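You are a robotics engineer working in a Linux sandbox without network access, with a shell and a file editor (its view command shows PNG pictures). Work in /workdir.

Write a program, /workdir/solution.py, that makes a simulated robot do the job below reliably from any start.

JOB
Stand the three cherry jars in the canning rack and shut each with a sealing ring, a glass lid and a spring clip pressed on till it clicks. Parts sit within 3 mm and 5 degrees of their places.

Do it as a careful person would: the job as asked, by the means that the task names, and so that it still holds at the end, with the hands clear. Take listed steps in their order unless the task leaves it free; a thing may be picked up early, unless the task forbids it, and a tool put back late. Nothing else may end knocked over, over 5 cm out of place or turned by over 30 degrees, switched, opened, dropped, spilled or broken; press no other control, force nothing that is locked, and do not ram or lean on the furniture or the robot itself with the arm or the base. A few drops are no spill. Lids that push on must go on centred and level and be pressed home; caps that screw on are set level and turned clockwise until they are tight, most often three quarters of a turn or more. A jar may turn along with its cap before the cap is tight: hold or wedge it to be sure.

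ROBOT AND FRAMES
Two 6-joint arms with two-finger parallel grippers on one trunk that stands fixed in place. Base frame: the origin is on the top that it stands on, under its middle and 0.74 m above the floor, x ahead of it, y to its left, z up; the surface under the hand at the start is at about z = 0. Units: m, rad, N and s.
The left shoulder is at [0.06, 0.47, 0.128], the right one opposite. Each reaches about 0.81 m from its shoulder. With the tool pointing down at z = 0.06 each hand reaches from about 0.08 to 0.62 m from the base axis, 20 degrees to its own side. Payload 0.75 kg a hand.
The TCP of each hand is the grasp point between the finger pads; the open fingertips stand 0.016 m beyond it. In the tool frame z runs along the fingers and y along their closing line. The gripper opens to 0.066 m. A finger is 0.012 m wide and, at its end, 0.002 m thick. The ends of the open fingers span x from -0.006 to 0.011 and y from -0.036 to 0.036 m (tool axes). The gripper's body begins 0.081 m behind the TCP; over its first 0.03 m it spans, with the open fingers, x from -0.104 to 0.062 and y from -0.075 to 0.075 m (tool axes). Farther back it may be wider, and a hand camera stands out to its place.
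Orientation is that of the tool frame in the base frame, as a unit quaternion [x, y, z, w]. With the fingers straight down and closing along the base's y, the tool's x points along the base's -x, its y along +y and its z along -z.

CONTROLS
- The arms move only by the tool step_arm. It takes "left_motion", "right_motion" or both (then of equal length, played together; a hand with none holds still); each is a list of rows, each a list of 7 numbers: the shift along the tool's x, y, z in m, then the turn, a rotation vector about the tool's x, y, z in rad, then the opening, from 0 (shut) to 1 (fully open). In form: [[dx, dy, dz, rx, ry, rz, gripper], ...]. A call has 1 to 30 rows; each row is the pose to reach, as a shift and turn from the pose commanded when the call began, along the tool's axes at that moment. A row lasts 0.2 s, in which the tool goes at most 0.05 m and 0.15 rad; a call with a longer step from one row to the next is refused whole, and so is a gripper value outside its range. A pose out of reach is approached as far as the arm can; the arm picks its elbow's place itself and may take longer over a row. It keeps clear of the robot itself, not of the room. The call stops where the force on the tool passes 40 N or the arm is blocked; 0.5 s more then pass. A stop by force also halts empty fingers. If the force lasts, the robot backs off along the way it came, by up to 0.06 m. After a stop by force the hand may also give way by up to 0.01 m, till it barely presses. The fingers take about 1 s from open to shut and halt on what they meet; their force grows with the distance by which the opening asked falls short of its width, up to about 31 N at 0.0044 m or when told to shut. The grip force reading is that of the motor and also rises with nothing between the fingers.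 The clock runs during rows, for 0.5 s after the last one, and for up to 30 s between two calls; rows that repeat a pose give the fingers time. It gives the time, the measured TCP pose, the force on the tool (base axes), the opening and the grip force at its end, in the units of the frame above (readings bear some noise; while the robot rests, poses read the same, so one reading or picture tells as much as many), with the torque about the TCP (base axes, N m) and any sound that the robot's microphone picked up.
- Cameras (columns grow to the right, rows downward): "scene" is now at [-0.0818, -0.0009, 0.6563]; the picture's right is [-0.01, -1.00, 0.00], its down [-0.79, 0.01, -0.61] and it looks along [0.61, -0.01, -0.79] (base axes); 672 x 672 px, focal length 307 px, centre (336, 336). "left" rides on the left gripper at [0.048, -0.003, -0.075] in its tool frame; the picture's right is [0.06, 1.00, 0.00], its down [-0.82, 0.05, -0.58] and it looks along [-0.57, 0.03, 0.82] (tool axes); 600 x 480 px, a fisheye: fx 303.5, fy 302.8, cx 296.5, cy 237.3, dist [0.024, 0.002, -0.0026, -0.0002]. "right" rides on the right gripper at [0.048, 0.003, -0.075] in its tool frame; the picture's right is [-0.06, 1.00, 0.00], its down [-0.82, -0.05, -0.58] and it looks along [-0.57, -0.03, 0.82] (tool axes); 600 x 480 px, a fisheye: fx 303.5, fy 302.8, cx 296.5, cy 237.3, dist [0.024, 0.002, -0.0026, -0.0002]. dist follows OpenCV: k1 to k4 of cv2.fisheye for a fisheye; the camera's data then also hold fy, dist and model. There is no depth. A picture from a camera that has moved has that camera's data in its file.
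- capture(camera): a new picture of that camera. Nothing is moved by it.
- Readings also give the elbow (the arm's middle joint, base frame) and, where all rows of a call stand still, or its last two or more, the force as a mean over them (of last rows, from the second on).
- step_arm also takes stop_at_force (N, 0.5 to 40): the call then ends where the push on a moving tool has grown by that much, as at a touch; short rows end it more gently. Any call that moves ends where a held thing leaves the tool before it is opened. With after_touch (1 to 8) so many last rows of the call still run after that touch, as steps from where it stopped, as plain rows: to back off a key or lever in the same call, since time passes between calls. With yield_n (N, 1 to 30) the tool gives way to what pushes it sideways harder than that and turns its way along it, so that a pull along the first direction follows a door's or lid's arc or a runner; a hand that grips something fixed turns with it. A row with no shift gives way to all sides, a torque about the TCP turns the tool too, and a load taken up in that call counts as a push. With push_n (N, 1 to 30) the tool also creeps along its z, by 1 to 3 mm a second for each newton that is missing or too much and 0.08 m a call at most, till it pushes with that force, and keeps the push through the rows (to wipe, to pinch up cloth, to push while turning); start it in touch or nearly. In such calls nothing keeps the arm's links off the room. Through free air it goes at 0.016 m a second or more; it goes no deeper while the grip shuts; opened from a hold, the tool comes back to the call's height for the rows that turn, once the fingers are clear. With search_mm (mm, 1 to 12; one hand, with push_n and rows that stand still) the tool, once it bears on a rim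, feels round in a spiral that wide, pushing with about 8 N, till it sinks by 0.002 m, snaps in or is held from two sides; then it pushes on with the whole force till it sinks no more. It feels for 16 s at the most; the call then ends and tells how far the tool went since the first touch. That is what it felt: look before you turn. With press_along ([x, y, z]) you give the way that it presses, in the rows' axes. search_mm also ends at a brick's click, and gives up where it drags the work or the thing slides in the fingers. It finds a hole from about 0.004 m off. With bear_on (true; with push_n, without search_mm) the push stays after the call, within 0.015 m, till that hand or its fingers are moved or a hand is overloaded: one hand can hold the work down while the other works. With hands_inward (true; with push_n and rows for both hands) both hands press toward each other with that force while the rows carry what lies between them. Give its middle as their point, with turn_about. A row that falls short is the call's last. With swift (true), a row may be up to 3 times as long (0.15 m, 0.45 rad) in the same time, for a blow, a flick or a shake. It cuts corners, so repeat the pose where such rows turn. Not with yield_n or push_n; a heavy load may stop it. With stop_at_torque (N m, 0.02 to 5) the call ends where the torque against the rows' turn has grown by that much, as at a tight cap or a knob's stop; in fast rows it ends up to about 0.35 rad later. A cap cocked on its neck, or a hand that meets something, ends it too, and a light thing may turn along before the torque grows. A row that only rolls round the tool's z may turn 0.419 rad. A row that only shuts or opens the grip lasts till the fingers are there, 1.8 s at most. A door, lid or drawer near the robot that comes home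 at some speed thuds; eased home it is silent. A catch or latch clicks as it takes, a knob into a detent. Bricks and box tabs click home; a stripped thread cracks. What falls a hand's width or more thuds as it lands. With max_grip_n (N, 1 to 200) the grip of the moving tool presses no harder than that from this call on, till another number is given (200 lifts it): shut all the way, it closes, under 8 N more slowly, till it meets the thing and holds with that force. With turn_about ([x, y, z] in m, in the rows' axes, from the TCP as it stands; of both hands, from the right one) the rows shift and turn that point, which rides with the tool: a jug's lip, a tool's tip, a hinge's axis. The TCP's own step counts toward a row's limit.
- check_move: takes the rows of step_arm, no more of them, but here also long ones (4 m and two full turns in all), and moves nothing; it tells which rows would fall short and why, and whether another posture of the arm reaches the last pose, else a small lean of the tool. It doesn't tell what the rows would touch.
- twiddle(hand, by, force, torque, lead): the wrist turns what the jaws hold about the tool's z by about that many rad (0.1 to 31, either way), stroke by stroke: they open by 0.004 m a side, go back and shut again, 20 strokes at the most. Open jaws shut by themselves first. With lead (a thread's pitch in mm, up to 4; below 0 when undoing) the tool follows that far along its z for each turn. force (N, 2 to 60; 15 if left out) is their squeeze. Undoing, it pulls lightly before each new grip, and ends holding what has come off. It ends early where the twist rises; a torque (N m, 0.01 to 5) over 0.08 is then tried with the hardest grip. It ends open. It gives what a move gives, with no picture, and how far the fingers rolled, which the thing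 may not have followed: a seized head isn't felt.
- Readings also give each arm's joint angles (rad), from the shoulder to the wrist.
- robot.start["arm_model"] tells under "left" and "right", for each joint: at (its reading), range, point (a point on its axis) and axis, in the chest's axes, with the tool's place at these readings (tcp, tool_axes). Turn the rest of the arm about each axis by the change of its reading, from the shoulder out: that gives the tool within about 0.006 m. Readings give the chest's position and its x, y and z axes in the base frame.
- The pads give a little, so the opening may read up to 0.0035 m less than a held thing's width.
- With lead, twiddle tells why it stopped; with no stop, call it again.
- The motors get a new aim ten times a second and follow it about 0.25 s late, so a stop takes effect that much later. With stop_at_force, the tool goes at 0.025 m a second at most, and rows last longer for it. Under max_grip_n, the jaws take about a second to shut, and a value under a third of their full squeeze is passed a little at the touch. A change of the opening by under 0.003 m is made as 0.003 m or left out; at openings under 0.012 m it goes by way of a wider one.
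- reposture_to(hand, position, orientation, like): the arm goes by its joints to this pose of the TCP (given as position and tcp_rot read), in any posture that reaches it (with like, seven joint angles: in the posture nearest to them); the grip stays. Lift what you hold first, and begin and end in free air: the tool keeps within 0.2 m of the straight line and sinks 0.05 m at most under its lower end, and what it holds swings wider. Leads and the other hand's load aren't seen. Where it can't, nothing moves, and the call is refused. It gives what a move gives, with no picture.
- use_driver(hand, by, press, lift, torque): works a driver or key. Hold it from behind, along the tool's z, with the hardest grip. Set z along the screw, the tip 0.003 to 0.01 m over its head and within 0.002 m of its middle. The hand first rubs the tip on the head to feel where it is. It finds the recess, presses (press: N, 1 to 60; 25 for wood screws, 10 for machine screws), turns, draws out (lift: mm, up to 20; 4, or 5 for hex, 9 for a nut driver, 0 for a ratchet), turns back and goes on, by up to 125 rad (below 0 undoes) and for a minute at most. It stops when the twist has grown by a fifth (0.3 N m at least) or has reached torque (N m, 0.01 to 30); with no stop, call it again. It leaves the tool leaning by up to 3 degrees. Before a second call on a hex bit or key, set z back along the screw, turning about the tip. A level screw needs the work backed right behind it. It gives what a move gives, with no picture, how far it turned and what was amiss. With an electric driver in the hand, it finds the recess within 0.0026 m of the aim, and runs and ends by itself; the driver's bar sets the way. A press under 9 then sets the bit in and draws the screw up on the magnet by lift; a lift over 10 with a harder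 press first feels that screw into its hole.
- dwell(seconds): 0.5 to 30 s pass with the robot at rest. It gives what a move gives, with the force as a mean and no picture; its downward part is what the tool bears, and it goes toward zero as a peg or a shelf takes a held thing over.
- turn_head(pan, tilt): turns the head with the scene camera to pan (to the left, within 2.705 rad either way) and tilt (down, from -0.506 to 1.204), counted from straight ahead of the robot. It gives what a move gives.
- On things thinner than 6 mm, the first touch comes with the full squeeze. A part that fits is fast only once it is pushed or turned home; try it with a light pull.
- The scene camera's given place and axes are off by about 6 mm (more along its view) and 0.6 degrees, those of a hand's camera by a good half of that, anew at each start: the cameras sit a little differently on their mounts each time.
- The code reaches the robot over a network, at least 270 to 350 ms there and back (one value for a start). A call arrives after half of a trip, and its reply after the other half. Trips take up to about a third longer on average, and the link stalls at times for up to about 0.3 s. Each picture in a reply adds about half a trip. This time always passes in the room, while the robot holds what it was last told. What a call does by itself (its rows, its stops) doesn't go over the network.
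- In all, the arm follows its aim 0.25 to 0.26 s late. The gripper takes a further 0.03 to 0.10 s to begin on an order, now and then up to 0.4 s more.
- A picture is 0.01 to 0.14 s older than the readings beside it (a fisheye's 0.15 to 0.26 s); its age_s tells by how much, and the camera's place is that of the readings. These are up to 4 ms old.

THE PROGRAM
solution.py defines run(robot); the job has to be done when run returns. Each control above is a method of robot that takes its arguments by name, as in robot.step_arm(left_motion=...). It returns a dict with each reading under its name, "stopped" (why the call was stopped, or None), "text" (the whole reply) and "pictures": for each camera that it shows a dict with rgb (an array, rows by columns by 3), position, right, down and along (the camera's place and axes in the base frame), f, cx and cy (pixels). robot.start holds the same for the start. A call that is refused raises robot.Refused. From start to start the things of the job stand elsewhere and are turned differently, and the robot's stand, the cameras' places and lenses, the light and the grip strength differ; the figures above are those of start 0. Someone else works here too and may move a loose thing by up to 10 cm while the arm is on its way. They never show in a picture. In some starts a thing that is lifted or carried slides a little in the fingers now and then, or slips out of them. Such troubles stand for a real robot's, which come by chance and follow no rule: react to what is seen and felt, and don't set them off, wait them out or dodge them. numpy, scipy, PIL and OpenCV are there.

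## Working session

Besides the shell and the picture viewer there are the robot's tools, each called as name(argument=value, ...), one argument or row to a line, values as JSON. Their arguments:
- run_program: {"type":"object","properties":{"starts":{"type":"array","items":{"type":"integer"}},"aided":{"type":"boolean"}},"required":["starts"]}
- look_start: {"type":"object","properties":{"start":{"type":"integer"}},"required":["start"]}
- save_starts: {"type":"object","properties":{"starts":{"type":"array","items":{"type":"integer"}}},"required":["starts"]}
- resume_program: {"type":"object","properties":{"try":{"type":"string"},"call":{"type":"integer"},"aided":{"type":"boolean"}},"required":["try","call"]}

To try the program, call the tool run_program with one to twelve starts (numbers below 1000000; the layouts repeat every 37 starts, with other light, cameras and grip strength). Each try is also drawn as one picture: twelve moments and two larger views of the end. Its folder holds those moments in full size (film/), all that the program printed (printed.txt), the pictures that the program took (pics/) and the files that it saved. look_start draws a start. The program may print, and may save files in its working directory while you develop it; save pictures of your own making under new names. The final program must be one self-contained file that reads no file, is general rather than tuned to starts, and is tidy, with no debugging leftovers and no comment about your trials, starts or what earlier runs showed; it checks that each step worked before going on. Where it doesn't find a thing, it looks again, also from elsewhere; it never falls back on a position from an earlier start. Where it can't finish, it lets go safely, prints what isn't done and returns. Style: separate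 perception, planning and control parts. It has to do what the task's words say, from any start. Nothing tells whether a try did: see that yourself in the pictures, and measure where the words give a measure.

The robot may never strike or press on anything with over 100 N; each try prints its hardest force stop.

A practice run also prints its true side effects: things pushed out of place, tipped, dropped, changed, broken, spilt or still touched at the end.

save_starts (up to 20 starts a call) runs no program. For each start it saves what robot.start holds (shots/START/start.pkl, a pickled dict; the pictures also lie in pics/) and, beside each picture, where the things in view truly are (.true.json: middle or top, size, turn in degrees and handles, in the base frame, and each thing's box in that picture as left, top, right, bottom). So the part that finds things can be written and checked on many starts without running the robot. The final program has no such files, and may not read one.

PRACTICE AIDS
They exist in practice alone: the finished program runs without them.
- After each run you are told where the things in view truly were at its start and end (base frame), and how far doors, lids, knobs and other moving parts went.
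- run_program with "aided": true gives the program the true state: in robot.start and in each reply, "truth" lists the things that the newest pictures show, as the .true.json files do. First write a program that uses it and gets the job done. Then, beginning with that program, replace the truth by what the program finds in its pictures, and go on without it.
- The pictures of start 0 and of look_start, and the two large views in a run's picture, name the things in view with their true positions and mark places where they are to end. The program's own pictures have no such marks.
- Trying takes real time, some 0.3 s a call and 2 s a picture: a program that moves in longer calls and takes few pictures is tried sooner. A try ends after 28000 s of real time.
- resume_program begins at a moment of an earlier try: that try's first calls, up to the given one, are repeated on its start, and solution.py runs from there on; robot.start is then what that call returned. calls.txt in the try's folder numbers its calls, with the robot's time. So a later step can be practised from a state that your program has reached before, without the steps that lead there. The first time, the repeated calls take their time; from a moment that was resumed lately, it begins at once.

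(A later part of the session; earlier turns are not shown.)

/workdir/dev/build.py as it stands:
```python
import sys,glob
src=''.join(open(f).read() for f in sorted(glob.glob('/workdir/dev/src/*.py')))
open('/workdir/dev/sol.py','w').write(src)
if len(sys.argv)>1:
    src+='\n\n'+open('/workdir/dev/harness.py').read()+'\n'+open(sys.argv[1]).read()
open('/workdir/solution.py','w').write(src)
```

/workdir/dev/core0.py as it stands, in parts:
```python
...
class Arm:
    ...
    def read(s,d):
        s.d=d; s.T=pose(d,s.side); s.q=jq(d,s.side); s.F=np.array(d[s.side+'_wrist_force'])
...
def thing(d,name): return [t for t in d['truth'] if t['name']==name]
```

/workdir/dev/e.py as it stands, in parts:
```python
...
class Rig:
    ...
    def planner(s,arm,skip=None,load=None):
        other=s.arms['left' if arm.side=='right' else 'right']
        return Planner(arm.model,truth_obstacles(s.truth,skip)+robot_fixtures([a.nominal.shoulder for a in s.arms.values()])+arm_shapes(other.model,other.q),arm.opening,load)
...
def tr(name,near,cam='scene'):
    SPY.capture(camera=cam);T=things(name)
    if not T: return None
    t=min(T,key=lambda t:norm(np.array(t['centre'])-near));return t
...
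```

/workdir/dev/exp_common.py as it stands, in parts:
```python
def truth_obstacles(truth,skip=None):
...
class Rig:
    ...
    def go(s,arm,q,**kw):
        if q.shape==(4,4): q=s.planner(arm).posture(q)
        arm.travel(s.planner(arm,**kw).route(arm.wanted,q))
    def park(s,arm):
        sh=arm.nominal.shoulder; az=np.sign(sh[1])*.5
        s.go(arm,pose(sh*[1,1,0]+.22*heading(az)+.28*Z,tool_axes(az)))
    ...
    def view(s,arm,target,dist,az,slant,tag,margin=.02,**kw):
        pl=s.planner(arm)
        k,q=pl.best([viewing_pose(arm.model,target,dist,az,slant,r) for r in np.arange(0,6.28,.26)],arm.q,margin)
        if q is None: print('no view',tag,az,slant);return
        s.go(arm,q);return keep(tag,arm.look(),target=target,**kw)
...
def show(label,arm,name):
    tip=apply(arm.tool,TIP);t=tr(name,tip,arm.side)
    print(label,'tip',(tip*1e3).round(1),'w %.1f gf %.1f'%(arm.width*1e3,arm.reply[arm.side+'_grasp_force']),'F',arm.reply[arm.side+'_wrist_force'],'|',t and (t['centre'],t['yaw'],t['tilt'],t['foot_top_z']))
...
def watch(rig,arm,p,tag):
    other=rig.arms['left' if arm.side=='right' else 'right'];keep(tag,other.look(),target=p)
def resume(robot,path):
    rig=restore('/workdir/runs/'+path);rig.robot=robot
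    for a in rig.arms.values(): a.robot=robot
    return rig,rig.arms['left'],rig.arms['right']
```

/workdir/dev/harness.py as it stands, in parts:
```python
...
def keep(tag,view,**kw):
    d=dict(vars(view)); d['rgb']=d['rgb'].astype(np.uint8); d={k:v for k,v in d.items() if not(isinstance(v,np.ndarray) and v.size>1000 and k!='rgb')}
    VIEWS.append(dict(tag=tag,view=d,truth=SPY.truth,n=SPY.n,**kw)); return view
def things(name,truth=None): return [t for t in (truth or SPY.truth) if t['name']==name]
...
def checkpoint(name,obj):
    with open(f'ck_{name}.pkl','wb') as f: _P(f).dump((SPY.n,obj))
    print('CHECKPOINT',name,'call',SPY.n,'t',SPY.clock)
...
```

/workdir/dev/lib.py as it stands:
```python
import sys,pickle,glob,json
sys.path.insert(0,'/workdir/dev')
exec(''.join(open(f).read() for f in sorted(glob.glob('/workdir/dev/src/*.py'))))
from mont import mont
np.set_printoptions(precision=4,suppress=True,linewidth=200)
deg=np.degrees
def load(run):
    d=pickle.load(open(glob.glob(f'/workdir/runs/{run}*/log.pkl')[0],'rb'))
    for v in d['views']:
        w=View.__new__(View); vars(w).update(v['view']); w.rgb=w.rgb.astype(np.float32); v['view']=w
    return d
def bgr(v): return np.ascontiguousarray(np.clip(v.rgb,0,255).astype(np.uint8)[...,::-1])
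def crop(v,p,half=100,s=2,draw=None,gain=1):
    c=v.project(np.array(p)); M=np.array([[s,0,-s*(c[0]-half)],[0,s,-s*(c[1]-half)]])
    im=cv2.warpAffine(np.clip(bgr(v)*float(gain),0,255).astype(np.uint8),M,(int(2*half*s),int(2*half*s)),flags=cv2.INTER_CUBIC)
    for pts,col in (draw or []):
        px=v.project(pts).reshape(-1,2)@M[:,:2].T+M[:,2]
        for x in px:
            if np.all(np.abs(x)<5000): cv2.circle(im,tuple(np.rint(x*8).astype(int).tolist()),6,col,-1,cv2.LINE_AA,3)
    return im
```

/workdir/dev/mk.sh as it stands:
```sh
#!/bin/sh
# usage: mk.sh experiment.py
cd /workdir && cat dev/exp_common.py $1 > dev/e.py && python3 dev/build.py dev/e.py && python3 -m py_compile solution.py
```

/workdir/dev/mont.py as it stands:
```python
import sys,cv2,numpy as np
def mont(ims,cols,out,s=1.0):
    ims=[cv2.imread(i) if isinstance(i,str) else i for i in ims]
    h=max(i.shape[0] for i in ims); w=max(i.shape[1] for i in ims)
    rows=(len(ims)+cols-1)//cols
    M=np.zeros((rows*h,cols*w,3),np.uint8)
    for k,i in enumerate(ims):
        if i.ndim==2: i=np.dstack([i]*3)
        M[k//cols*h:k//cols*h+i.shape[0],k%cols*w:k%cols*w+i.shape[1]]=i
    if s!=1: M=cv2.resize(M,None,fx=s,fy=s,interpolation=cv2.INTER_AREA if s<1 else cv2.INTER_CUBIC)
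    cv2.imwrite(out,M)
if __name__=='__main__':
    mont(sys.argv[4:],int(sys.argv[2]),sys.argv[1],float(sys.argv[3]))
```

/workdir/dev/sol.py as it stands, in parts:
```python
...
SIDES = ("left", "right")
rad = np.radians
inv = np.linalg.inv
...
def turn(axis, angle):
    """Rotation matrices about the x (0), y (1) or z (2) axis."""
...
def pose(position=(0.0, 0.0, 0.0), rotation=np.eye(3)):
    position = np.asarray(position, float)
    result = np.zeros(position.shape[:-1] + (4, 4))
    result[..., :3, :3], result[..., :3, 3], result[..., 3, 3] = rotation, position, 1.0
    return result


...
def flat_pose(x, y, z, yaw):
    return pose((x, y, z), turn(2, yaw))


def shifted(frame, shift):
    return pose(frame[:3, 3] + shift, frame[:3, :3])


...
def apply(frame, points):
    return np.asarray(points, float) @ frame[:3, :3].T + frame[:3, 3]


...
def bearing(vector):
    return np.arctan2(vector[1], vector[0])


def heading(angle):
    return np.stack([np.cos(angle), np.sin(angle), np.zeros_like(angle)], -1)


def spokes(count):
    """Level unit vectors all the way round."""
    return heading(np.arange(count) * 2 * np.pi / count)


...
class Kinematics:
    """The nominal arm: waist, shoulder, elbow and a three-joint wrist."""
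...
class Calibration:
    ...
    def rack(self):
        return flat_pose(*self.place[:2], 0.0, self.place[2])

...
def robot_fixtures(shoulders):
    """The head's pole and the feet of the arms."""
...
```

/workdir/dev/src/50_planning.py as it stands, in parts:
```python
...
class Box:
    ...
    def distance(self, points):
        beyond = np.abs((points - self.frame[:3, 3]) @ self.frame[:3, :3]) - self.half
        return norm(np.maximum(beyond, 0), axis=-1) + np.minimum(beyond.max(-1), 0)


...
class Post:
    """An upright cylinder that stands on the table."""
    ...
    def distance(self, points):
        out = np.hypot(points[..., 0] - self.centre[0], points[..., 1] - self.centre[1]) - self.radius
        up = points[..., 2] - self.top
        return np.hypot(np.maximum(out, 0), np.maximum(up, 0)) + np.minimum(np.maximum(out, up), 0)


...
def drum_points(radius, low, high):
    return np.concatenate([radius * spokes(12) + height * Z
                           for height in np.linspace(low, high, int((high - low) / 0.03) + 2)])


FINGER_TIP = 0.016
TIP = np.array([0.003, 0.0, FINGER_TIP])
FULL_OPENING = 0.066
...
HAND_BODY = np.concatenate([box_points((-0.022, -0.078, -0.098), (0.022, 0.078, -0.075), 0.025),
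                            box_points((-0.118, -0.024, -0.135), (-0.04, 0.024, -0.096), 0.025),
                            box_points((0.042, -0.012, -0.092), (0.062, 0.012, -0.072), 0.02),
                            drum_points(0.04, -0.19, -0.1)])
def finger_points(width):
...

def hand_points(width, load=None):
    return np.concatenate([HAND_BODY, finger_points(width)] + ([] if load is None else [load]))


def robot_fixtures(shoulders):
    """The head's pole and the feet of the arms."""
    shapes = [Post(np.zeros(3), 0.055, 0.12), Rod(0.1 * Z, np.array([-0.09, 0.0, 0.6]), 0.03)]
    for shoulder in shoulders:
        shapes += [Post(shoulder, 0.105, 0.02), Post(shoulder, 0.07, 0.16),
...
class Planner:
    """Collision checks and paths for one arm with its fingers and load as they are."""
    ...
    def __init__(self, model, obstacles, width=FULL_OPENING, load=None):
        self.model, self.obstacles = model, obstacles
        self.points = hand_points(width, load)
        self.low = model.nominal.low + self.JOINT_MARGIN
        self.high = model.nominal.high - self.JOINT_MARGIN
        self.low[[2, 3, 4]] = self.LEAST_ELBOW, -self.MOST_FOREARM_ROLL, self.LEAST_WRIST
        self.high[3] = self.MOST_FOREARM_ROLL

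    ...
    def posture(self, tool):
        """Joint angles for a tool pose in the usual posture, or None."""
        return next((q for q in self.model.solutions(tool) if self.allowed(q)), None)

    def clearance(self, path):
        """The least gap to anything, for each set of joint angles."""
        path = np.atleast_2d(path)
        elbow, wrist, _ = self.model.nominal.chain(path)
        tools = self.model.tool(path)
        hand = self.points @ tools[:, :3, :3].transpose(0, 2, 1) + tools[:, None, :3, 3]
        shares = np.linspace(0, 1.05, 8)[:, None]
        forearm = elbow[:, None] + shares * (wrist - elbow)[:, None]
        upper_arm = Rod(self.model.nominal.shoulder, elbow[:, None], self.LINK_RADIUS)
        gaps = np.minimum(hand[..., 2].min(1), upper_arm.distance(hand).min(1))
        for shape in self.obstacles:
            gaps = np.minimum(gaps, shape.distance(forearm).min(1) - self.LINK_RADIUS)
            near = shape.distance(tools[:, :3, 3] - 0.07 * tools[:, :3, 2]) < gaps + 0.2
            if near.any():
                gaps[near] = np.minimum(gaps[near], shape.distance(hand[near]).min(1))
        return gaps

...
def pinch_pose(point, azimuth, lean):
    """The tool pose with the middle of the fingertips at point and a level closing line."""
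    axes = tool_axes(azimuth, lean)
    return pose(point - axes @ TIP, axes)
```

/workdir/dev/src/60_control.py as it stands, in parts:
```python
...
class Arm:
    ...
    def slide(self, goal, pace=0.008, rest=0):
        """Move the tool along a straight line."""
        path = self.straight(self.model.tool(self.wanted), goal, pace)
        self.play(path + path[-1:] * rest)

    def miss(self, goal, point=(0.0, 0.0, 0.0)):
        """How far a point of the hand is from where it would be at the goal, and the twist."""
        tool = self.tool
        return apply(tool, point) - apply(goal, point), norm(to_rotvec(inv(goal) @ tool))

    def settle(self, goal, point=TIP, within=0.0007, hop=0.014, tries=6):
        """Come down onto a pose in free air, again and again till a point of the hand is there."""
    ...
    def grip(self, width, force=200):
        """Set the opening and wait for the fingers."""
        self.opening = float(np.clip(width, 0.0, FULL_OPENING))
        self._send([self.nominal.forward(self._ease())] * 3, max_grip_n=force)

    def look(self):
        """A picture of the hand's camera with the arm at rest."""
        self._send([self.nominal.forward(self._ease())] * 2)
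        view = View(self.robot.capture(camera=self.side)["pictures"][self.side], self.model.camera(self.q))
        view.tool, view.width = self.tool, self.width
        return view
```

resume_program(
  try="010_start0",
  call=82,
  aided=true,
)

```text
start 0: the program ran to its end; ended at 212 s after 16 calls; force stops 0; side effects: pj ring2 is still touched; picture: runs/015_start0/film.png
truly, at the start (base frame, m): canning rack middle [0.379, 0.043, 0.023], turned -82.0 degrees; open cherry jar middle [0.161, 0.165, 0.042], turned 170.0 degrees; sealing ring middle [0.348, -0.159, 0.022], turned -89.0 degrees; glass lid middle [0.198, -0.282, 0.01], turned 170.0 degrees; open cherry jar middle [0.147, 0.328, 0.042], turned 149.0 degrees; sealing ring middle [0.35, -0.249, 0.022], turned -89.0 degrees; glass lid middle [0.216, -0.439, 0.01], turned -70.0 degrees; open cherry jar middle [0.295, 0.379, 0.042], turned -119.0 degrees; sealing ring middle [0.352, -0.339, 0.022], turned -89.0 degrees; glass lid middle [0.561, -0.272, 0.01], turned -164.0 degrees; spring clip middle [0.401, 0.525, 0.007], turned 107.0 degrees; spring clip middle [0.323, 0.215, 0.012], turned 167.0 degrees; spring clip middle [0.318, 0.49, 0.011], turned -45.0 degrees; ring board middle [0.395, -0.247, 0.011], turned -89.0 degrees; clip board middle [0.388, 0.345, 0.019], turned -90.0 degrees; leaflet middle [0.652, 0.021, 0.133], turned -94.0 degrees
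truly, at the end (base frame, m): canning rack middle [0.379, 0.043, 0.023], turned -82.0 degrees; open cherry jar middle [0.342, 0.092, 0.052], turned -171.0 degrees; sealing ring middle [0.348, -0.159, 0.022], turned -89.0 degrees; glass lid middle [0.198, -0.282, 0.01], turned 170.0 degrees; open cherry jar middle [0.147, 0.328, 0.042], turned 149.0 degrees; sealing ring middle [0.35, -0.249, 0.06], turned -91.0 degrees; glass lid middle [0.216, -0.439, 0.01], turned -70.0 degrees; sealing ring middle [0.352, -0.339, 0.022], turned -89.0 degrees; glass lid middle [0.561, -0.272, 0.01], turned -164.0 degrees; spring clip middle [0.401, 0.525, 0.007], turned 107.0 degrees; spring clip middle [0.323, 0.215, 0.012], turned 167.0 degrees; ring board middle [0.395, -0.247, 0.011], turned -89.0 degrees; clip board middle [0.388, 0.345, 0.019], turned -90.0 degrees; leaflet middle [0.652, 0.021, 0.133], turned -94.0 degrees
[0.0002 0.0001 0.0009] 3
(array([-0.0001,  0.0002,  0.0011]), np.float64(0.005868244516196324))
(array([0.0003, 0.0003, 0.001 ]), np.float64(0.010256949475271894))
grip tip [ 380.3 -248.7   20.5] w 9.2 gf 17.6 F [3.5, 2.2, -0.1] | ([0.349, -0.248, 0.022], -91.0, 0, [0.02, 0.023])
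lifted tip [ 380.2 -249.6   58.1] w 9.1 gf 17.2 F [0.5, 0.7, -6.5] | ([0.349, -0.248, 0.059], -91.0, 0, [0.058, 0.061])
Traceback (most recent call last):
  File "solution.py", line 879, in run
    try: fn(SPY)
         ~~^^^^^
  File "solution.py", line 967, in run
    rig.go(R,shifted(P,.03*Z));n=SPY.n;print(R.settle(shifted(P,.005*Z),H[:3,3],.0005),SPY.n-n);R.slide(P,.003,2);print(R.miss(P,H[:3,3]))
    ~~~~~~^^^^^^^^^^^^^^^^^^^^
  File "solution.py", line 908, in go
    arm.travel(s.planner(arm,**kw).route(arm.wanted,q))
               ~~~~~~~~~~~~~~~~~~~~~~~~~^^^^^^^^^^^^^^
  File "solution.py", line 611, in route
    margin = min(margin, self.clearance([start, goal]).min() - 0.002)
                         ~~~~~~~~~~~~~~^^^^^^^^^^^^^^^
  File "solution.py", line 575, in clearance
    path = np.atleast_2d(path)
ValueError: setting an array element with a sequence. The requested array has an inhomogeneous shape after 1 dimensions. The detected shape was (2,) + inhomogeneous part.
calls 98 real 35 cpu 1
```

```bash
cd /workdir/dev && cat > a.py <<'E'
from lib import *
d=load(sys.argv[1])
mont([crop(v['view'],v['target'],int(sys.argv[2]),160/int(sys.argv[2]),gain=1.3) for v in d['views']],4,'v/a.png')
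print([v['tag'] for v in d['views']])
E
cp a.py crops.py; python3 crops.py 015 110
```

```text
['watch', 'ring2']
```

View /workdir/dev/v/a.png

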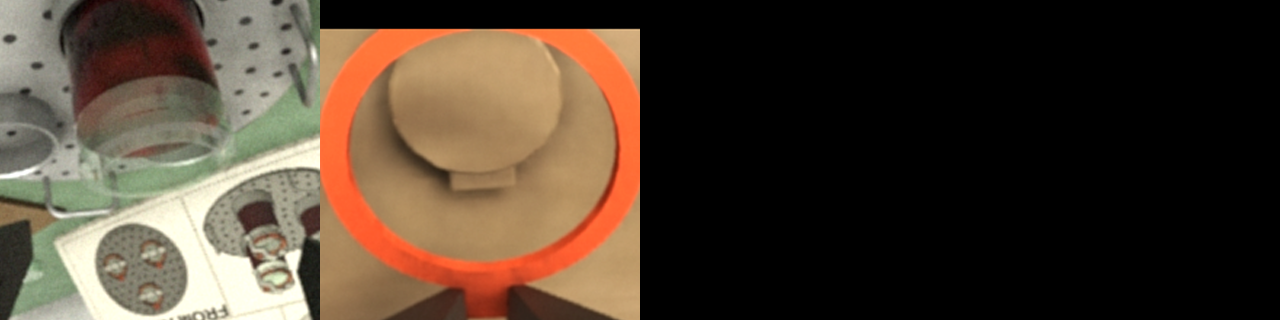

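```bash
cd /workdir && cat > dev/src/20_parts.py <<'E'


# Sizes of the things.  Jar, ring and lid have their origin in the middle of the underside,
# the ring with its tab along x.  The clip spans x, with its origin under its shoulders.

RACK_RADIUS = 0.115
PLATE_TOP = 0.01
CUP_TOP, CUP_RADIUS = 0.03, 0.032
CUPS = 0.062 * heading(rad([90, 210, 330])) + PLATE_TOP * Z
HANDLES = rad([30, 150, 270])
HANDLE_OUT, HANDLE_HALF, HANDLE_TOP = 0.105, 0.028, 0.045
HOLES = np.concatenate([0.113 * share * spokes(6 * (k + 1)) + PLATE_TOP * Z
                        for k, share in enumerate((0.16, 0.36, 0.56, 0.74, 0.9))])
BOARD_TOP, PEG_SEAT = 0.008, 0.02

JAR_RADIUS, JAR_SHOULDER, JAR_FLANGE, JAR_HEIGHT = 0.028, 0.0634, 0.082, 0.085
RING_INNER, RING_OUTER, RING_HEIGHT = 0.0232, 0.0285, 0.003
TAB_END, TAB_HALF = 0.0375, 0.005
LID_RADIUS, LID_PLUG, LID_HEIGHT = 0.028, 0.009, 0.019
CLIP_HALF = 0.007
CLIP_SIDE = np.array([[0.008, 0.0134], [0.012, 0.0006], [0.0294, 0.0006], [0.0294, -0.0196],
                      [0.0286, -0.0211], [0.0333, -0.0264]])
CLIP_LINE = np.insert(np.r_[CLIP_SIDE[::-1] * (-1, 1), CLIP_SIDE], 1, 0.0, axis=1)

# How high above the jar's foot each part sits in the end.
SEATS = {"jar": 0.0, "ring": JAR_FLANGE, "lid": JAR_HEIGHT - LID_PLUG,
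         "clip": JAR_HEIGHT - LID_PLUG + LID_HEIGHT}


@dataclass(eq=False)
class Thing:
    kind: str
    frame: np.ndarray

    @property
    def position(self):
        return self.frame[:3, 3]

    @property
    def up(self):
        """That axis of the thing which points most nearly upwards."""
        axis = self.frame[:3, np.abs(self.frame[2, :3]).argmax()]
        return axis * np.sign(axis[2])
E
python3 - <<'E'
s=open('dev/src/50_planning.py').read()
s=s.replace('''def hand_points(width, load=None):
    return np.concatenate([HAND_BODY, finger_points(width)] + ([] if load is None else [load]))
''','''def hand_points(width, load=None):
    """Points over the hand and its load, and the room that each is to be given."""
    points = np.concatenate([HAND_BODY, finger_points(width)])
    room = np.interp(points[:, 2], (-0.07, FINGER_TIP), (0.007, 0.0))
    if load is None:
        return points, room
    return np.r_[points, load], np.r_[room, np.zeros(len(load))]
''')
s=s.replace("self.points = hand_points(width, load)","self.points, self.room = hand_points(width, load)")
s=s.replace("gaps = np.minimum(hand[..., 2].min(1), upper_arm.distance(hand).min(1))","gaps = (np.minimum(hand[..., 2] + 0.002, upper_arm.distance(hand)) - self.room).min(1)")
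s=s.replace("shape.distance(hand[near]).min(1))","(shape.distance(hand[near]) - self.room).min(1))")
open('dev/src/50_planning.py','w').write(s)
E
cat > dev/src/55_handling.py <<'E'


HULLS = {"jar": drum_points(JAR_RADIUS, 0.0, JAR_HEIGHT),
         "ring": np.r_[drum_points(RING_OUTER, 0.0, RING_HEIGHT), [TAB_END * X]],
         "lid": np.r_[drum_points(LID_RADIUS, LID_PLUG, LID_HEIGHT), 0.017 * spokes(12)],
         "clip": np.r_[CLIP_LINE - CLIP_HALF * Y, CLIP_LINE + CLIP_HALF * Y]}
SYMMETRY = {"jar": 24, "ring": 1, "lid": 24, "clip": 2}


def about_z(count):
    return [flat_pose(0, 0, 0, angle) for angle in np.arange(count) * 2 * np.pi / count]


def thing_shape(thing):
    hull = HULLS[thing.kind]
    if thing.kind != "clip" and thing.frame[2, 2] > 0.99:
        return Post(thing.position, JAR_RADIUS + 0.001, thing.position[2] + hull[:, 2].max())
    low, high = hull.min(0), hull.max(0)
    return Box(thing.frame @ pose((low + high) / 2), (high - low) / 2)


def rack_shapes(rack):
    shapes = [Post(rack[:3, 3], RACK_RADIUS, PLATE_TOP)]
    shapes += [Post(cup, CUP_RADIUS, CUP_TOP) for cup in apply(rack, CUPS)]
    return shapes + [Box(rack @ flat_pose(*HANDLE_OUT * heading(angle), angle),
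                         (0.005, HANDLE_HALF, HANDLE_TOP)) for angle in HANDLES]


@dataclass
class Grasp:
    """A way to hold a thing: the tool in the thing's frame, and what the fingers do."""
    tool: np.ndarray
    cost: float
    opening: float
    width: float
    force: float


def clip_grasps():
    """By the hump at any slant, or by a leg of a clip that lies on its side."""
    grasps = []
    for lean in rad([0, 15, -15, -30, -40, -45, -50, -70, -90, 90]):
        tip = (0.0, 0.003 * np.sin(lean), 0.0022 + 0.0055 * abs(np.sin(lean)))
        grasps.append(Grasp(pinch_pose(tip, rad(90), lean), 0.1 * abs(lean), 0.034, 0.0235, 200))
    for side, roll in itertools.product((-1, 1), (0, np.pi)):
        tool = pinch_pose((side * 0.0294, -0.002, -0.011), rad(90), rad(-90))
        grasps.append(Grasp(tool @ pose(TIP) @ flat_pose(0, 0, 0, roll) @ pose(-TIP), 0.5, 0.013, 0.001, 200))
    return grasps


LEANS = rad([0, 12, -12, 22, -22, 31, -31, 39, -39, 46])
GRASPS = {"jar": [Grasp(pinch_pose(0.055 * Z, 0.0, lean), 0.5 * lean ** 2, FULL_OPENING, 0.054, 200)
                  for lean in LEANS],
          "ring": [Grasp(pinch_pose((0.0345, 0.0, -0.0005), 0.0, lean), 0.5 * lean ** 2, 0.022, 0.0093, 18)
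                   for lean in LEANS],
          "lid": [Grasp(pinch_pose(0.011 * Z, 0.0, lean), 0.5 * lean ** 2, FULL_OPENING, 0.0545, 18)
                  for lean in LEANS],
          "clip": clip_grasps()}
# How far above its place a thing, or above a thing the hand, is clear of it.
HEADROOM = {"jar": 0.04, "ring": 0.025, "lid": 0.025, "clip": 0.04}


def strain(q):
    """A price for postures that are stretched, twisted or near the straight wrist."""
    return (0.6 * max(0.0, 1.1 - q[2]) + 0.05 * q[3] ** 2 + 0.5 * max(0.0, 0.6 - q[4])
            + 0.2 * max(0.0, abs(q[5]) - 2.4))


def best_landing(planner, tools, rise, costs=None):
    """Of tool poses that are entered from rise away, the cheapest: (cost, index)."""
    options = []
    for k, tool in enumerate(tools):
        q = planner.posture(tool)
        above = None if q is None else planner.posture(shifted(tool, rise))
        if above is not None and np.abs(above - q).max() < 0.7:
            options.append((k, q, (q + above) / 2, above))
    if not options:
        return np.inf, None
    gaps = planner.clearance([q for option in options for q in option[1:]]).reshape(-1, 3).min(1)
    return min((strain(q) + 25 * max(0.0, 0.008 - gap) + (0 if costs is None else costs[k])
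                if gap > 0.0005 else np.inf, k) for (k, q, _, _), gap in zip(options, gaps))


@dataclass
class Move:
    """Picking a thing up and putting it down with one arm."""
    cost: float = np.inf
    side: str = None
    grasp: Grasp = None
    hold: np.ndarray = None
    goal: np.ndarray = None


def plan_picks(model, obstacles, thing):
    """For each grasp that works, its cost, the grasp and the tool in the thing's frame."""
    picks = []
    for grasp in GRASPS[thing.kind]:
        holds = [spin @ grasp.tool for spin in about_z(SYMMETRY[thing.kind])]
        cost, k = best_landing(Planner(model, obstacles, grasp.opening),
                               [thing.frame @ hold for hold in holds], HEADROOM[thing.kind] * thing.up)
        if np.isfinite(cost):
            picks.append((cost + grasp.cost, grasp, holds[k]))
    return sorted(picks, key=lambda pick: pick[0])


def plan_move(models, thing, goals, at_pick, at_place, costs=None):
    """The cheapest move of a thing to one of some goals, given the obstacles at either end."""
    best = Move()
    for side, model in models.items():
        for cost, grasp, hold in plan_picks(model, at_pick, thing):
            if cost < best.cost:
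                more, k = best_landing(Planner(model, at_place, grasp.opening),
                                       [goal @ hold for goal in goals], HEADROOM[thing.kind] * Z, costs)
                if cost + more < best.cost:
                    best = Move(cost + more, side, grasp, hold, goals[k])
    return best
E
cat > dev/a.py <<'E'
from lib import *
import collections
for s in range(37):
    T={}
    for f in glob.glob(f'/workdir/shots/{s}/pics/*.true.json'):
        for t in json.load(open(f))['things']: T[(t['name'],tuple(t['centre']))]=t
    if s<37: print(s,[(t['centre'],t['yaw'],t['tilt'],t['foot_top_z']) for t in T.values() if t['name']=='spring clip' and (t['tilt']!=90 or t['foot_top_z'][0]>0.002)],collections.Counter(t['name'].split()[-1] for t in T.values()).most_common()[3] , len(T))
E
cd dev; python3 a.py | cut -c1-220
```

```text
0 [([0.323, 0.215, 0.012], 167.0, 91, [-0.001, 0.024]), ([0.318, 0.49, 0.011], -45.0, 99, [-0.002, 0.024])] ('clip', 3) 16
1 [([0.395, 0.538, 0.012], -40.0, 91, [-0.001, 0.024])] ('clip', 3) 16
2 [([0.436, 0.466, 0.015], 68.0, 90, [0.008, 0.022])] ('clip', 3) 16
3 [([0.418, 0.25, 0.015], -93.0, 90, [0.008, 0.022])] ('clip', 3) 16
4 [([0.345, 0.285, 0.015], -87.0, 90, [0.008, 0.022]), ([0.396, 0.537, 0.011], 49.0, 91, [0.0, 0.023])] ('clip', 3) 16
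5 [([0.384, 0.24, 0.013], -146.0, 91, [-0.001, 0.027]), ([0.383, 0.319, 0.011], 72.0, 78, [0.0, 0.022])] ('clip', 3) 16
6 [([0.455, 0.422, 0.011], -33.0, 91, [0.0, 0.023]), ([0.336, 0.272, 0.012], -42.0, 91, [-0.001, 0.024])] ('clip', 3) 16
7 [([0.419, 0.278, 0.014], 24.0, 91, [-0.001, 0.029]), ([0.411, 0.396, 0.015], -109.0, 90, [0.008, 0.022])] ('clip', 3) 16
8 [([0.313, 0.296, 0.012], 48.0, 84, [0.0, 0.025]), ([0.332, 0.224, 0.015], 98.0, 90, [0.008, 0.022])] ('clip', 3) 16
9 [] ('clip', 3) 16
10 [] ('clip', 3) 16
11 [([0.346, 0.295, 0.015], 91.0, 90, [0.008, 0.022])] ('clip', 3) 16
12 [([0.388, 0.525, 0.015], 133.0, 90, [0.008, 0.022])] ('clip', 3) 16
13 [([0.47, 0.259, 0.013], -171.0, 91, [-0.001, 0.026]), ([0.497, 0.192, 0.011], 25.0, 101, [-0.002, 0.025])] ('clip', 3) 16
14 [([0.4, 0.42, 0.011], 10.0, 91, [0.0, 0.023]), ([0.301, 0.266, 0.013], 123.0, 80, [0.0, 0.026])] ('clip', 3) 16
15 [([0.396, 0.498, 0.015], 66.0, 90, [0.008, 0.022])] ('clip', 3) 16
16 [([0.391, 0.055, 0.014], 17.0, 108, [-0.003, 0.03])] ('clip', 3) 16
17 [([0.371, 0.205, 0.013], 31.0, 86, [0.0, 0.026]), ([0.447, 0.415, 0.015], -117.0, 90, [0.008, 0.022])] ('clip', 3) 16
18 [([0.463, 0.322, 0.015], 107.0, 109, [-0.004, 0.033]), ([0.37, 0.393, 0.011], 83.0, 78, [0.0, 0.022])] ('clip', 3) 16
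19 [] ('clip', 3) 16
20 [] ('clip', 3) 16
21 [([0.424, 0.376, 0.015], -134.0, 90, [0.008, 0.022]), ([0.437, 0.29, 0.012], 69.0, 102, [-0.003, 0.027])] ('clip', 3) 16
22 [([0.42, 0.172, 0.015], 0.0, 90, [0.008, 0.022])] ('clip', 3) 16
23 [([0.386, 0.308, 0.014], 102.0, 91, [-0.001, 0.028])] ('clip', 3) 16
24 [([0.4, 0.286, 0.015], 86.0, 90, [0.008, 0.022])] ('clip', 3) 16
25 [([0.293, 0.457, 0.013], -78.0, 107, [-0.001, 0.027]), ([0.394, 0.462, 0.011], 76.0, 101, [-0.002, 0.025])] ('clip', 3) 16
26 [([0.406, 0.227, 0.011], 21.0, 99, [-0.002, 0.024])] ('clip', 3) 16
27 [([0.335, 0.183, 0.012], 100.0, 76, [0.0, 0.023]), ([0.423, 0.454, 0.013], 44.0, 83, [0.0, 0.026])] ('clip', 3) 16
28 [([0.305, 0.432, 0.011], 142.0, 91, [0.0, 0.023]), ([0.421, 0.379, 0.014], 96.0, 111, [0.0, 0.028])] ('clip', 3) 16
29 [([0.446, 0.105, 0.015], -3.0, 90, [0.008, 0.022])] ('clip', 3) 16
30 [([0.453, 0.474, 0.012], -153.0, 91, [-0.001, 0.025]), ([0.343, 0.49, 0.013], 107.0, 91, [-0.001, 0.026])] ('clip', 3) 16
31 [([0.413, 0.364, 0.015], -59.0, 90, [0.008, 0.022]), ([0.356, 0.205, 0.012], 117.0, 79, [0.0, 0.025])] ('clip', 3) 16
32 [([0.308, 0.215, 0.011], 82.0, 78, [0.0, 0.022])] ('clip', 3) 16
33 [([0.315, 0.523, 0.011], 17.0, 78, [0.0, 0.022]), ([0.282, 0.439, 0.015], -82.0, 116, [0.0, 0.031])] ('clip', 3) 16
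34 [([0.46, 0.344, 0.011], 88.0, 100, [-0.002, 0.024]), ([0.37, 0.418, 0.015], -107.0, 90, [0.008, 0.022])] ('clip', 3) 16
35 [([0.402, 0.227, 0.015], 8.0, 90, [0.008, 0.022]), ([0.434, 0.492, 0.011], -171.0, 100, [-0.002, 0.025])] ('clip', 3) 16
36 [([0.297, 0.536, 0.011], 20.0, 77, [0.0, 0.023]), ([0.305, 0.349, 0.016], -78.0, 115, [-0.002, 0.033])] ('clip', 3) 16
```

```bash
cd /workdir && cat >> dev/exp_common.py <<'E'
KIND={'open cherry jar':'jar','sealing ring':'ring','glass lid':'lid','spring clip':'clip'}
def as_thing(t):
    k=KIND[t['name']];c=np.array(t['centre']);y=rad(t['yaw'])
    if k=='clip': return Thing(k,pose(c,turn(2,y)@turn(0,rad(t['tilt'])))@pose(.0065*Z))
    if k=='ring': return Thing(k,flat_pose(*c[:2],t['foot_top_z'][0],y+np.pi/2)@pose(-.0045*X))
    return Thing(k,flat_pose(*c[:2],t['foot_top_z'][0],0))
def obst(rig,skip):
    return truth_obstacles(rig.truth,skip)+robot_fixtures([a.nominal.shoulder for a in rig.arms.values()])
def pick(rig,th,goals,sides=SIDES,name=None):
    m=plan_move({k:rig.arms[k].model for k in sides},th,goals,obst(rig,th.position),obst(rig,goals[0][:3,3]))
    A=rig.arms[m.side];G=th.frame@m.hold;print('move',m.side,round(m.cost,2),'tool z pick',G[:3,2],'place',(m.goal@m.hold)[:3,2])
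    A.grip(m.grasp.opening);rig.go(A,shifted(G,.04*th.up),skip=th.position);n=SPY.n;print(A.settle(shifted(G,.012*th.up)),SPY.n-n);A.slide(G,.004,2)
    A.grip(0,m.grasp.force);print('miss',A.miss(G,TIP));H=inv(A.tool)@th.frame;show('grip',A,name);keep('grip',A.look(),target=th.position)
    A.slide(shifted(G,.04*Z),.006,2);show('lifted',A,name);keep('held',A.look(),target=(A.tool@H)[:3,3])
    return A,m,H
E
cat > dev/x5.py <<'E'
@dev_run
def run(robot):
    rig,L,R=resume(robot,'010_start0/ck_jar.pkl');rig.park(L)
    cup=np.array([.342,.092,0.01])
    rig.view(L,cup+.09*Z,.2,bearing(cup-L.nominal.shoulder)+.4,1.1,'watch')
    for name,k,hover in (('sealing ring',1,.005),('glass lid',0,.011)):
        th=as_thing(things(name,rig.truth)[k]);goals=[pose(cup+SEATS[th.kind]*Z)@s for s in about_z(24)]
        A,m,H=pick(rig,th,goals,['right'],name);P=m.goal@inv(H)
        rig.go(R,shifted(P,.03*Z));n=SPY.n;print(R.settle(shifted(P,hover*Z),H[:3,3],.0005),SPY.n-n);R.slide(P,.003,2);print(R.miss(P,H[:3,3]))
        show('on jar',R,name);keep('on',R.look(),target=cup+.08*Z);watch(rig,R,cup+.08*Z,'w1');print(R.miss(P,H[:3,3]))
        R.grip(m.grasp.opening);R.slide(shifted(P,.03*Z),.006,2);show('released',R,name);keep('rel',R.look(),target=cup+.08*Z);watch(rig,R,cup+.08*Z,'w3')
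        checkpoint(th.kind,rig)
    rig.park(L);rig.view(R,cup+.1*Z,.16,bearing(cup-R.nominal.shoulder),1.15,'watch');checkpoint('lid',rig)
E
dev/mk.sh dev/x5.py
```

```text
(no output)
```

resume_program(
  try="010_start0",
  call=82,
  aided=true,
)

```text
start 0: the program ran to its end; ended at 327 s after 81 calls; force stops 0; side effects: none; picture: runs/016_start0/film.png
truly, at the start (base frame, m): canning rack middle [0.379, 0.043, 0.023], turned -82.0 degrees; open cherry jar middle [0.161, 0.165, 0.042], turned 170.0 degrees; sealing ring middle [0.348, -0.159, 0.022], turned -89.0 degrees; glass lid middle [0.198, -0.282, 0.01], turned 170.0 degrees; open cherry jar middle [0.147, 0.328, 0.042], turned 149.0 degrees; sealing ring middle [0.35, -0.249, 0.022], turned -89.0 degrees; glass lid middle [0.216, -0.439, 0.01], turned -70.0 degrees; open cherry jar middle [0.295, 0.379, 0.042], turned -119.0 degrees; sealing ring middle [0.352, -0.339, 0.022], turned -89.0 degrees; glass lid middle [0.561, -0.272, 0.01], turned -164.0 degrees; spring clip middle [0.401, 0.525, 0.007], turned 107.0 degrees; spring clip middle [0.323, 0.215, 0.012], turned 167.0 degrees; spring clip middle [0.318, 0.49, 0.011], turned -45.0 degrees; ring board middle [0.395, -0.247, 0.011], turned -89.0 degrees; clip board middle [0.388, 0.345, 0.019], turned -90.0 degrees; leaflet middle [0.652, 0.021, 0.133], turned -94.0 degrees
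truly, at the end (base frame, m): canning rack middle [0.379, 0.043, 0.023], turned -82.0 degrees; open cherry jar middle [0.342, 0.092, 0.052], turned -170.0 degrees; sealing ring middle [0.348, -0.159, 0.022], turned -89.0 degrees; glass lid middle [0.343, 0.093, 0.096], turned -100.0 degrees; open cherry jar middle [0.147, 0.328, 0.042], turned 149.0 degrees; sealing ring middle [0.339, 0.089, 0.094], turned 146.0 degrees; glass lid middle [0.216, -0.439, 0.01], turned -70.0 degrees; open cherry jar middle [0.295, 0.379, 0.042], turned -119.0 degrees; sealing ring middle [0.352, -0.339, 0.022], turned -89.0 degrees; glass lid middle [0.561, -0.272, 0.01], turned -164.0 degrees; spring clip middle [0.401, 0.525, 0.007], turned 107.0 degrees; spring clip middle [0.323, 0.215, 0.012], turned 167.0 degrees; spring clip middle [0.318, 0.49, 0.011], turned -45.0 degrees; ring board middle [0.395, -0.247, 0.011], turned -89.0 degrees; leaflet middle [0.652, 0.021, 0.133], turned -94.0 degrees; clip board middle [0.388, 0.345, 0.019], turned -90.0 degrees
move right 0.13 tool z pick [-0.3745 -0.0065 -0.9272] place [ 0.2649  0.2649 -0.9272]
[ 0.0004 -0.0001  0.0004] 5
miss (array([ 0.0001, -0.0001, -0.001 ]), np.float64(0.005141334974745303))
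grip tip [ 380.1 -248.5   18.5] w 9.1 gf 16.3 F [-2.1, 0.0, -0.1] | ([0.35, -0.249, 0.022], -89.0, 0, [0.02, 0.023])
lifted tip [ 378.9 -248.9   59.6] w 9.1 gf 16.3 F [0.3, -0.1, -5.3] | ([0.349, -0.249, 0.063], -89.0, 0, [0.061, 0.064])
[ 0.0001 -0.0006  0.0012] 6
(array([ 0.0024, -0.0003,  0.0029]), np.float64(0.00841389359272346))
on jar tip [319.7  67.5  93.3] w 9.1 gf 15.9 F [1.1, 2.1, 12.3] | ([0.341, 0.089, 0.096], 134.0, 0, [0.094, 0.098])
(array([ 0.0027, -0.0004,  0.0029]), np.float64(0.009976555757119985))
released tip [317.6  67.5 118.8] w 22.1 gf 0.0 F [0.1, 0.4, -5.0] | ([0.342, 0.088, 0.095], 134.0, 4, [0.091, 0.1])
CHECKPOINT ring call 123 t 254.8
move right 0.16 tool z pick [ 0.446  -0.2575 -0.8572] place [ 0.2575  0.446  -0.8572]
[ 0.0006 -0.0003  0.0002] 4
miss (array([ 0.0004, -0.0017,  0.0007]), np.float64(0.007277645497856443))
grip tip [ 198.4 -283.7   11.7] w 55.0 gf 15.9 F [1.2, -2.1, 0.4] | ([0.197, -0.283, 0.01], 170.0, 0, [0.0, 0.019])
lifted tip [ 198.2 -282.8   49.7] w 55.0 gf 16.4 F [0.0, 0.5, -6.3] | ([0.197, -0.282, 0.048], 170.0, 0, [0.038, 0.058])
[-0.0001  0.0016  0.0012] 6
(array([0.0002, 0.0009, 0.0027]), np.float64(0.009727253255053019))
on jar tip [343.8  93.2 100.4] w 54.7 gf 15.9 F [3.8, 6.4, 9.6] | ([0.344, 0.093, 0.098], -99.0, 1, [0.089, 0.108])
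(array([-0.0002,  0.0008,  0.0028]), np.float64(0.010378569536533173))
released tip [343.5  93.  126.9] w 65.8 gf 0.1 F [-0.7, -0.2, -4.8] | ([0.343, 0.093, 0.096], -100.0, 0, [0.086, 0.105])
CHECKPOINT lid call 159 t 318.3
CHECKPOINT lid call 163 t 326.4
calls 163 real 172 cpu 2
```

```bash
cd /workdir/dev && python3 crops.py 016 130
```

```text
['watch', 'grip', 'held', 'on', 'w1', 'rel', 'w3', 'grip', 'held', 'on', 'w1', 'rel', 'w3', 'watch']
```

View /workdir/dev/v/a.png

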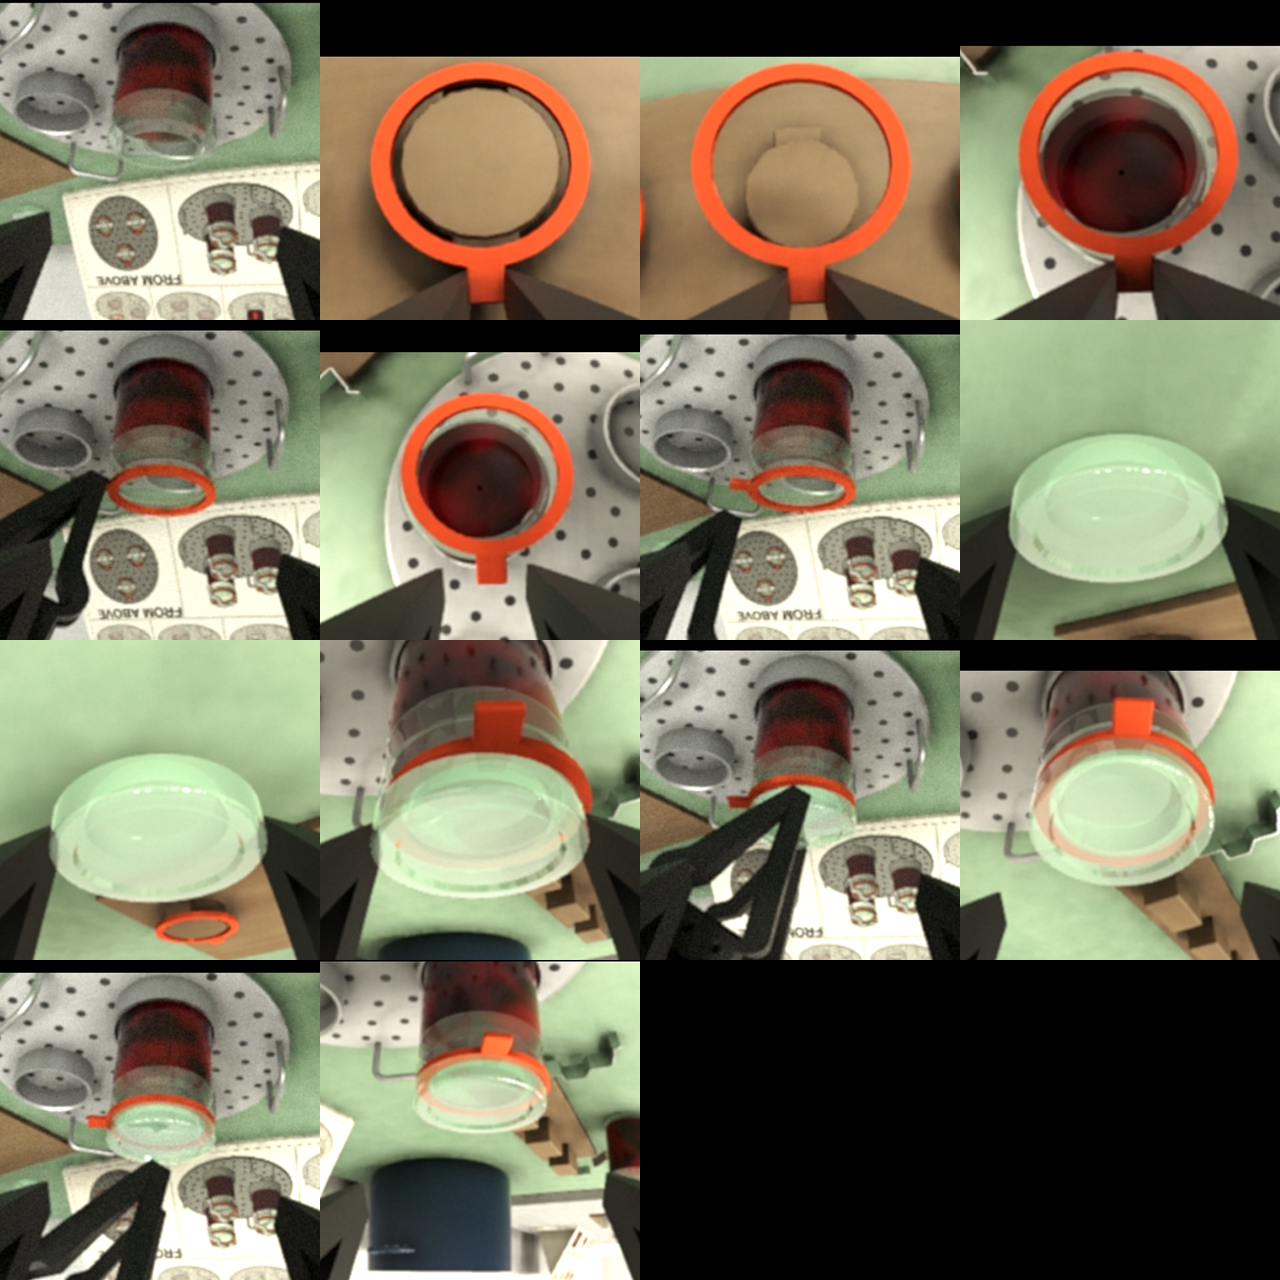

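```bash
cd /workdir
cat > dev/x6.py <<'E'
@dev_run
def run(robot):
    rig,L,R=resume(robot,'016_start0/ck_lid.pkl');rig.park(R)
    cup=np.array([.3425,.0925,0.01]);name='spring clip'
    rig.truth=[t for t in rig.truth if not(t['name']==name and t['centre'][0]<.32)]
    rig.view(R,cup+.1*Z,.26,bearing(cup-R.nominal.shoulder)+.3,1.25,'watch')
    th=as_thing(things(name,rig.truth)[0]);th.frame=th.frame@pose(-.001*Z);goals=[pose(cup+SEATS[th.kind]*Z)@flat_pose(0,0,0,rad(146+a)) for a in np.r_[-50:51:10,130:231:10]]
    A,m,H=pick(rig,th,goals,['left'],name);P=m.goal@inv(H)
    rig.go(L,shifted(P,.06*Z));n=SPY.n;print(L.settle(shifted(P,.03*Z),H[:3,3]),SPY.n-n);show('over',L,name);keep('on',L.look(),target=cup+.1*Z);watch(rig,L,cup+.1*Z,'w1');checkpoint('over',(rig,P,H))
    for h in (.015,.008,.004,0,-.004,-.008,-.014,-.02):
        L.slide(shifted(P,h*Z),.003,2);print(h,(L.miss(P,H[:3,3])[0]*1e3).round(1),[l for l in L.reply['text'].splitlines() if not l.startswith(('left','right','chest','head','clock'))]);show('  ',L,name)
        if h in(.008,0,-.02): watch(rig,L,cup+.1*Z,'w')
    L.grip(.034);L.slide(shifted(P,.03*Z),.006,2);show('released',L,name);keep('rel',L.look(),target=cup+.1*Z);watch(rig,R.side and L,cup+.1*Z,'w3')
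E
dev/mk.sh dev/x6.py; cd dev; cat > a.py <<'E'
from lib import *
d=load('016');st=pickle.load(open('/workdir/shots/0/start.pkl','rb'));K=Kinematics(st,'right')
for n,k,kw,r in d['log']:
    if k=='step_arm' and 'right_motion' in kw and 102<n<116 or 138<n<150 and 'right_motion' in kw: print(n,len(kw['right_motion']),(np.array(r['right_joint angles'])[K.JOINTS]*1e3).round(),(np.array(r['right_position'])*1e3).round(1))
E
python3 a.py
```

```text
103 30 [ 1101.   576.  1103.   -68.  1164. -2419.] [329.7  33.3 124.4]
104 3 [ 1150.   590.  1065.   -93.  1136. -2658.] [313.4  56.  132.6]
105 8 [ 1145.   597.  1122.   -98.  1066. -2642.] [316.5  54.9 111.3]
106 8 [ 1145.   599.  1126.   -99.  1059. -2642.] [317.3  55.6 110.2]
107 8 [ 1148.   599.  1122.   -99.  1065. -2641.] [315.8  55.7 111.6]
108 8 [ 1148.   595.  1133.   -98.  1054. -2637.] [315.2  55.5 110.2]
109 8 [ 1148.   599.  1124.   -94.  1065. -2648.] [314.8  55.7 110.2]
110 8 [ 1152.   597.  1126.  -101.  1068. -2642.] [313.8  55.7 110.5]
111 4 [ 1148.   602.  1129.  -101.  1054. -2637.] [315.9  55.9 107.1]
113 2 [ 1147.   602.  1129.   -99.  1054. -2637.] [316.1  55.9 107.2]
140 15 [1089.  609. 1049.   24.  949.  129.] [344.3  82.  142.1]
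141 8 [1087.  621. 1091.   26.  892.  124.] [346.2  82.9 123.4]
142 8 [1089.  616. 1098.   23.  892.  129.] [344.   81.6 123.7]
143 8 [1086.  613. 1100.   24.  894.  126.] [345.9  80.6 125.2]
144 8 [1089.  618. 1094.   21.  897.  131.] [345.2  81.8 123.9]
145 8 [1086.  618. 1094.   26.  890.  122.] [345.9  82.3 125.2]
146 8 [1089.  621. 1082.   23.  901.  129.] [344.9  83.7 126.4]
147 6 [1089.  620. 1119.   21.  859.  124.] [345.2  82.8 116.8]
149 2 [1089.  620. 1119.   24.  860.  120.] [344.8  82.6 116.9]
```

resume_program(
  try="016_start0",
  call=163,
  aided=true,
)

```text
start 0: the program ran to its end; ended at 338 s after 4 calls; force stops 0; side effects: none; picture: runs/017_start0/film.png
truly, at the start (base frame, m): canning rack middle [0.379, 0.043, 0.023], turned -82.0 degrees; open cherry jar middle [0.161, 0.165, 0.042], turned 170.0 degrees; sealing ring middle [0.348, -0.159, 0.022], turned -89.0 degrees; glass lid middle [0.198, -0.282, 0.01], turned 170.0 degrees; open cherry jar middle [0.147, 0.328, 0.042], turned 149.0 degrees; sealing ring middle [0.35, -0.249, 0.022], turned -89.0 degrees; glass lid middle [0.216, -0.439, 0.01], turned -70.0 degrees; open cherry jar middle [0.295, 0.379, 0.042], turned -119.0 degrees; sealing ring middle [0.352, -0.339, 0.022], turned -89.0 degrees; glass lid middle [0.561, -0.272, 0.01], turned -164.0 degrees; spring clip middle [0.401, 0.525, 0.007], turned 107.0 degrees; spring clip middle [0.323, 0.215, 0.012], turned 167.0 degrees; spring clip middle [0.318, 0.49, 0.011], turned -45.0 degrees; ring board middle [0.395, -0.247, 0.011], turned -89.0 degrees; clip board middle [0.388, 0.345, 0.019], turned -90.0 degrees; leaflet middle [0.652, 0.021, 0.133], turned -94.0 degrees
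truly, at the end (base frame, m): canning rack middle [0.379, 0.043, 0.023], turned -82.0 degrees; open cherry jar middle [0.342, 0.092, 0.052], turned -171.0 degrees; sealing ring middle [0.348, -0.159, 0.022], turned -89.0 degrees; glass lid middle [0.343, 0.092, 0.097], turned -95.0 degrees; open cherry jar middle [0.147, 0.328, 0.042], turned 149.0 degrees; sealing ring middle [0.338, 0.089, 0.095], turned 147.0 degrees; glass lid middle [0.216, -0.439, 0.01], turned -70.0 degrees; open cherry jar middle [0.295, 0.379, 0.042], turned -119.0 degrees; sealing ring middle [0.352, -0.339, 0.022], turned -89.0 degrees; glass lid middle [0.561, -0.272, 0.01], turned -164.0 degrees; spring clip middle [0.401, 0.525, 0.007], turned 107.0 degrees; spring clip middle [0.323, 0.215, 0.012], turned 167.0 degrees; spring clip middle [0.318, 0.49, 0.011], turned -45.0 degrees; ring board middle [0.395, -0.247, 0.011], turned -89.0 degrees; leaflet middle [0.652, 0.021, 0.133], turned -94.0 degrees; clip board middle [0.388, 0.345, 0.019], turned -90.0 degrees
Traceback (most recent call last):
  File "solution.py", line 1026, in run
    try: fn(SPY)
         ~~^^^^^
  File "solution.py", line 1124, in run
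    A,m,H=pick(rig,th,goals,['left'],name);P=m.goal@inv(H)
          ~~~~^^^^^^^^^^^^^^^^^^^^^^^^^^^^
  File "solution.py", line 1112, in pick
    A=rig.arms[m.side];G=th.frame@m.hold;print('move',m.side,round(m.cost,2),'tool z pick',G[:3,2],'place',(m.goal@m.hold)[:3,2])
      ~~~~~~~~^^^^^^^^
KeyError: None
calls 167 real 9 cpu 1
```

```bash
cd /workdir && python3 - <<'E'
s=open('dev/x6.py').read()
s=s.replace("""    A,m,H=pick(rig,th,goals,['left'],name);P=m.goal@inv(H)
""","""    stage=[pose((.22,.2,.007),turn(2,a+np.pi/2)@turn(0,np.pi/2)) for a in [bearing(np.array([.22,.2,0])-L.nominal.shoulder)+np.pi]]
    A,m,H=pick(rig,th,stage,['left'],name);P=m.goal@inv(H)
    rig.go(L,shifted(P,.04*Z));L.slide(shifted(P,.001*Z),.005,2);L.grip(.034);H=L.tool@H;L.slide(shifted(P,.04*Z));show('staged',L,name);print(H[:3,3])
    rig.truth=[t for t in rig.truth if not(t['name']==name)]
    th=as_thing(tr(name,H[:3,3],'left'));print(th.frame[:3,3]);checkpoint('staged',(rig,th,goals))
    A,m,H=pick(rig,th,goals,['left'],name);P=m.goal@inv(H)
""")
s=s.replace("rig.truth=[t for t in rig.truth if not(t['name']==name and t['centre'][0]<.32)]","rig.truth=[t for t in rig.truth if not(t['name']==name and t['centre'][0]<.33)]")
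open('dev/x6.py','w').write(s)
E
dev/mk.sh dev/x6.py
```

```text
(no output)
```

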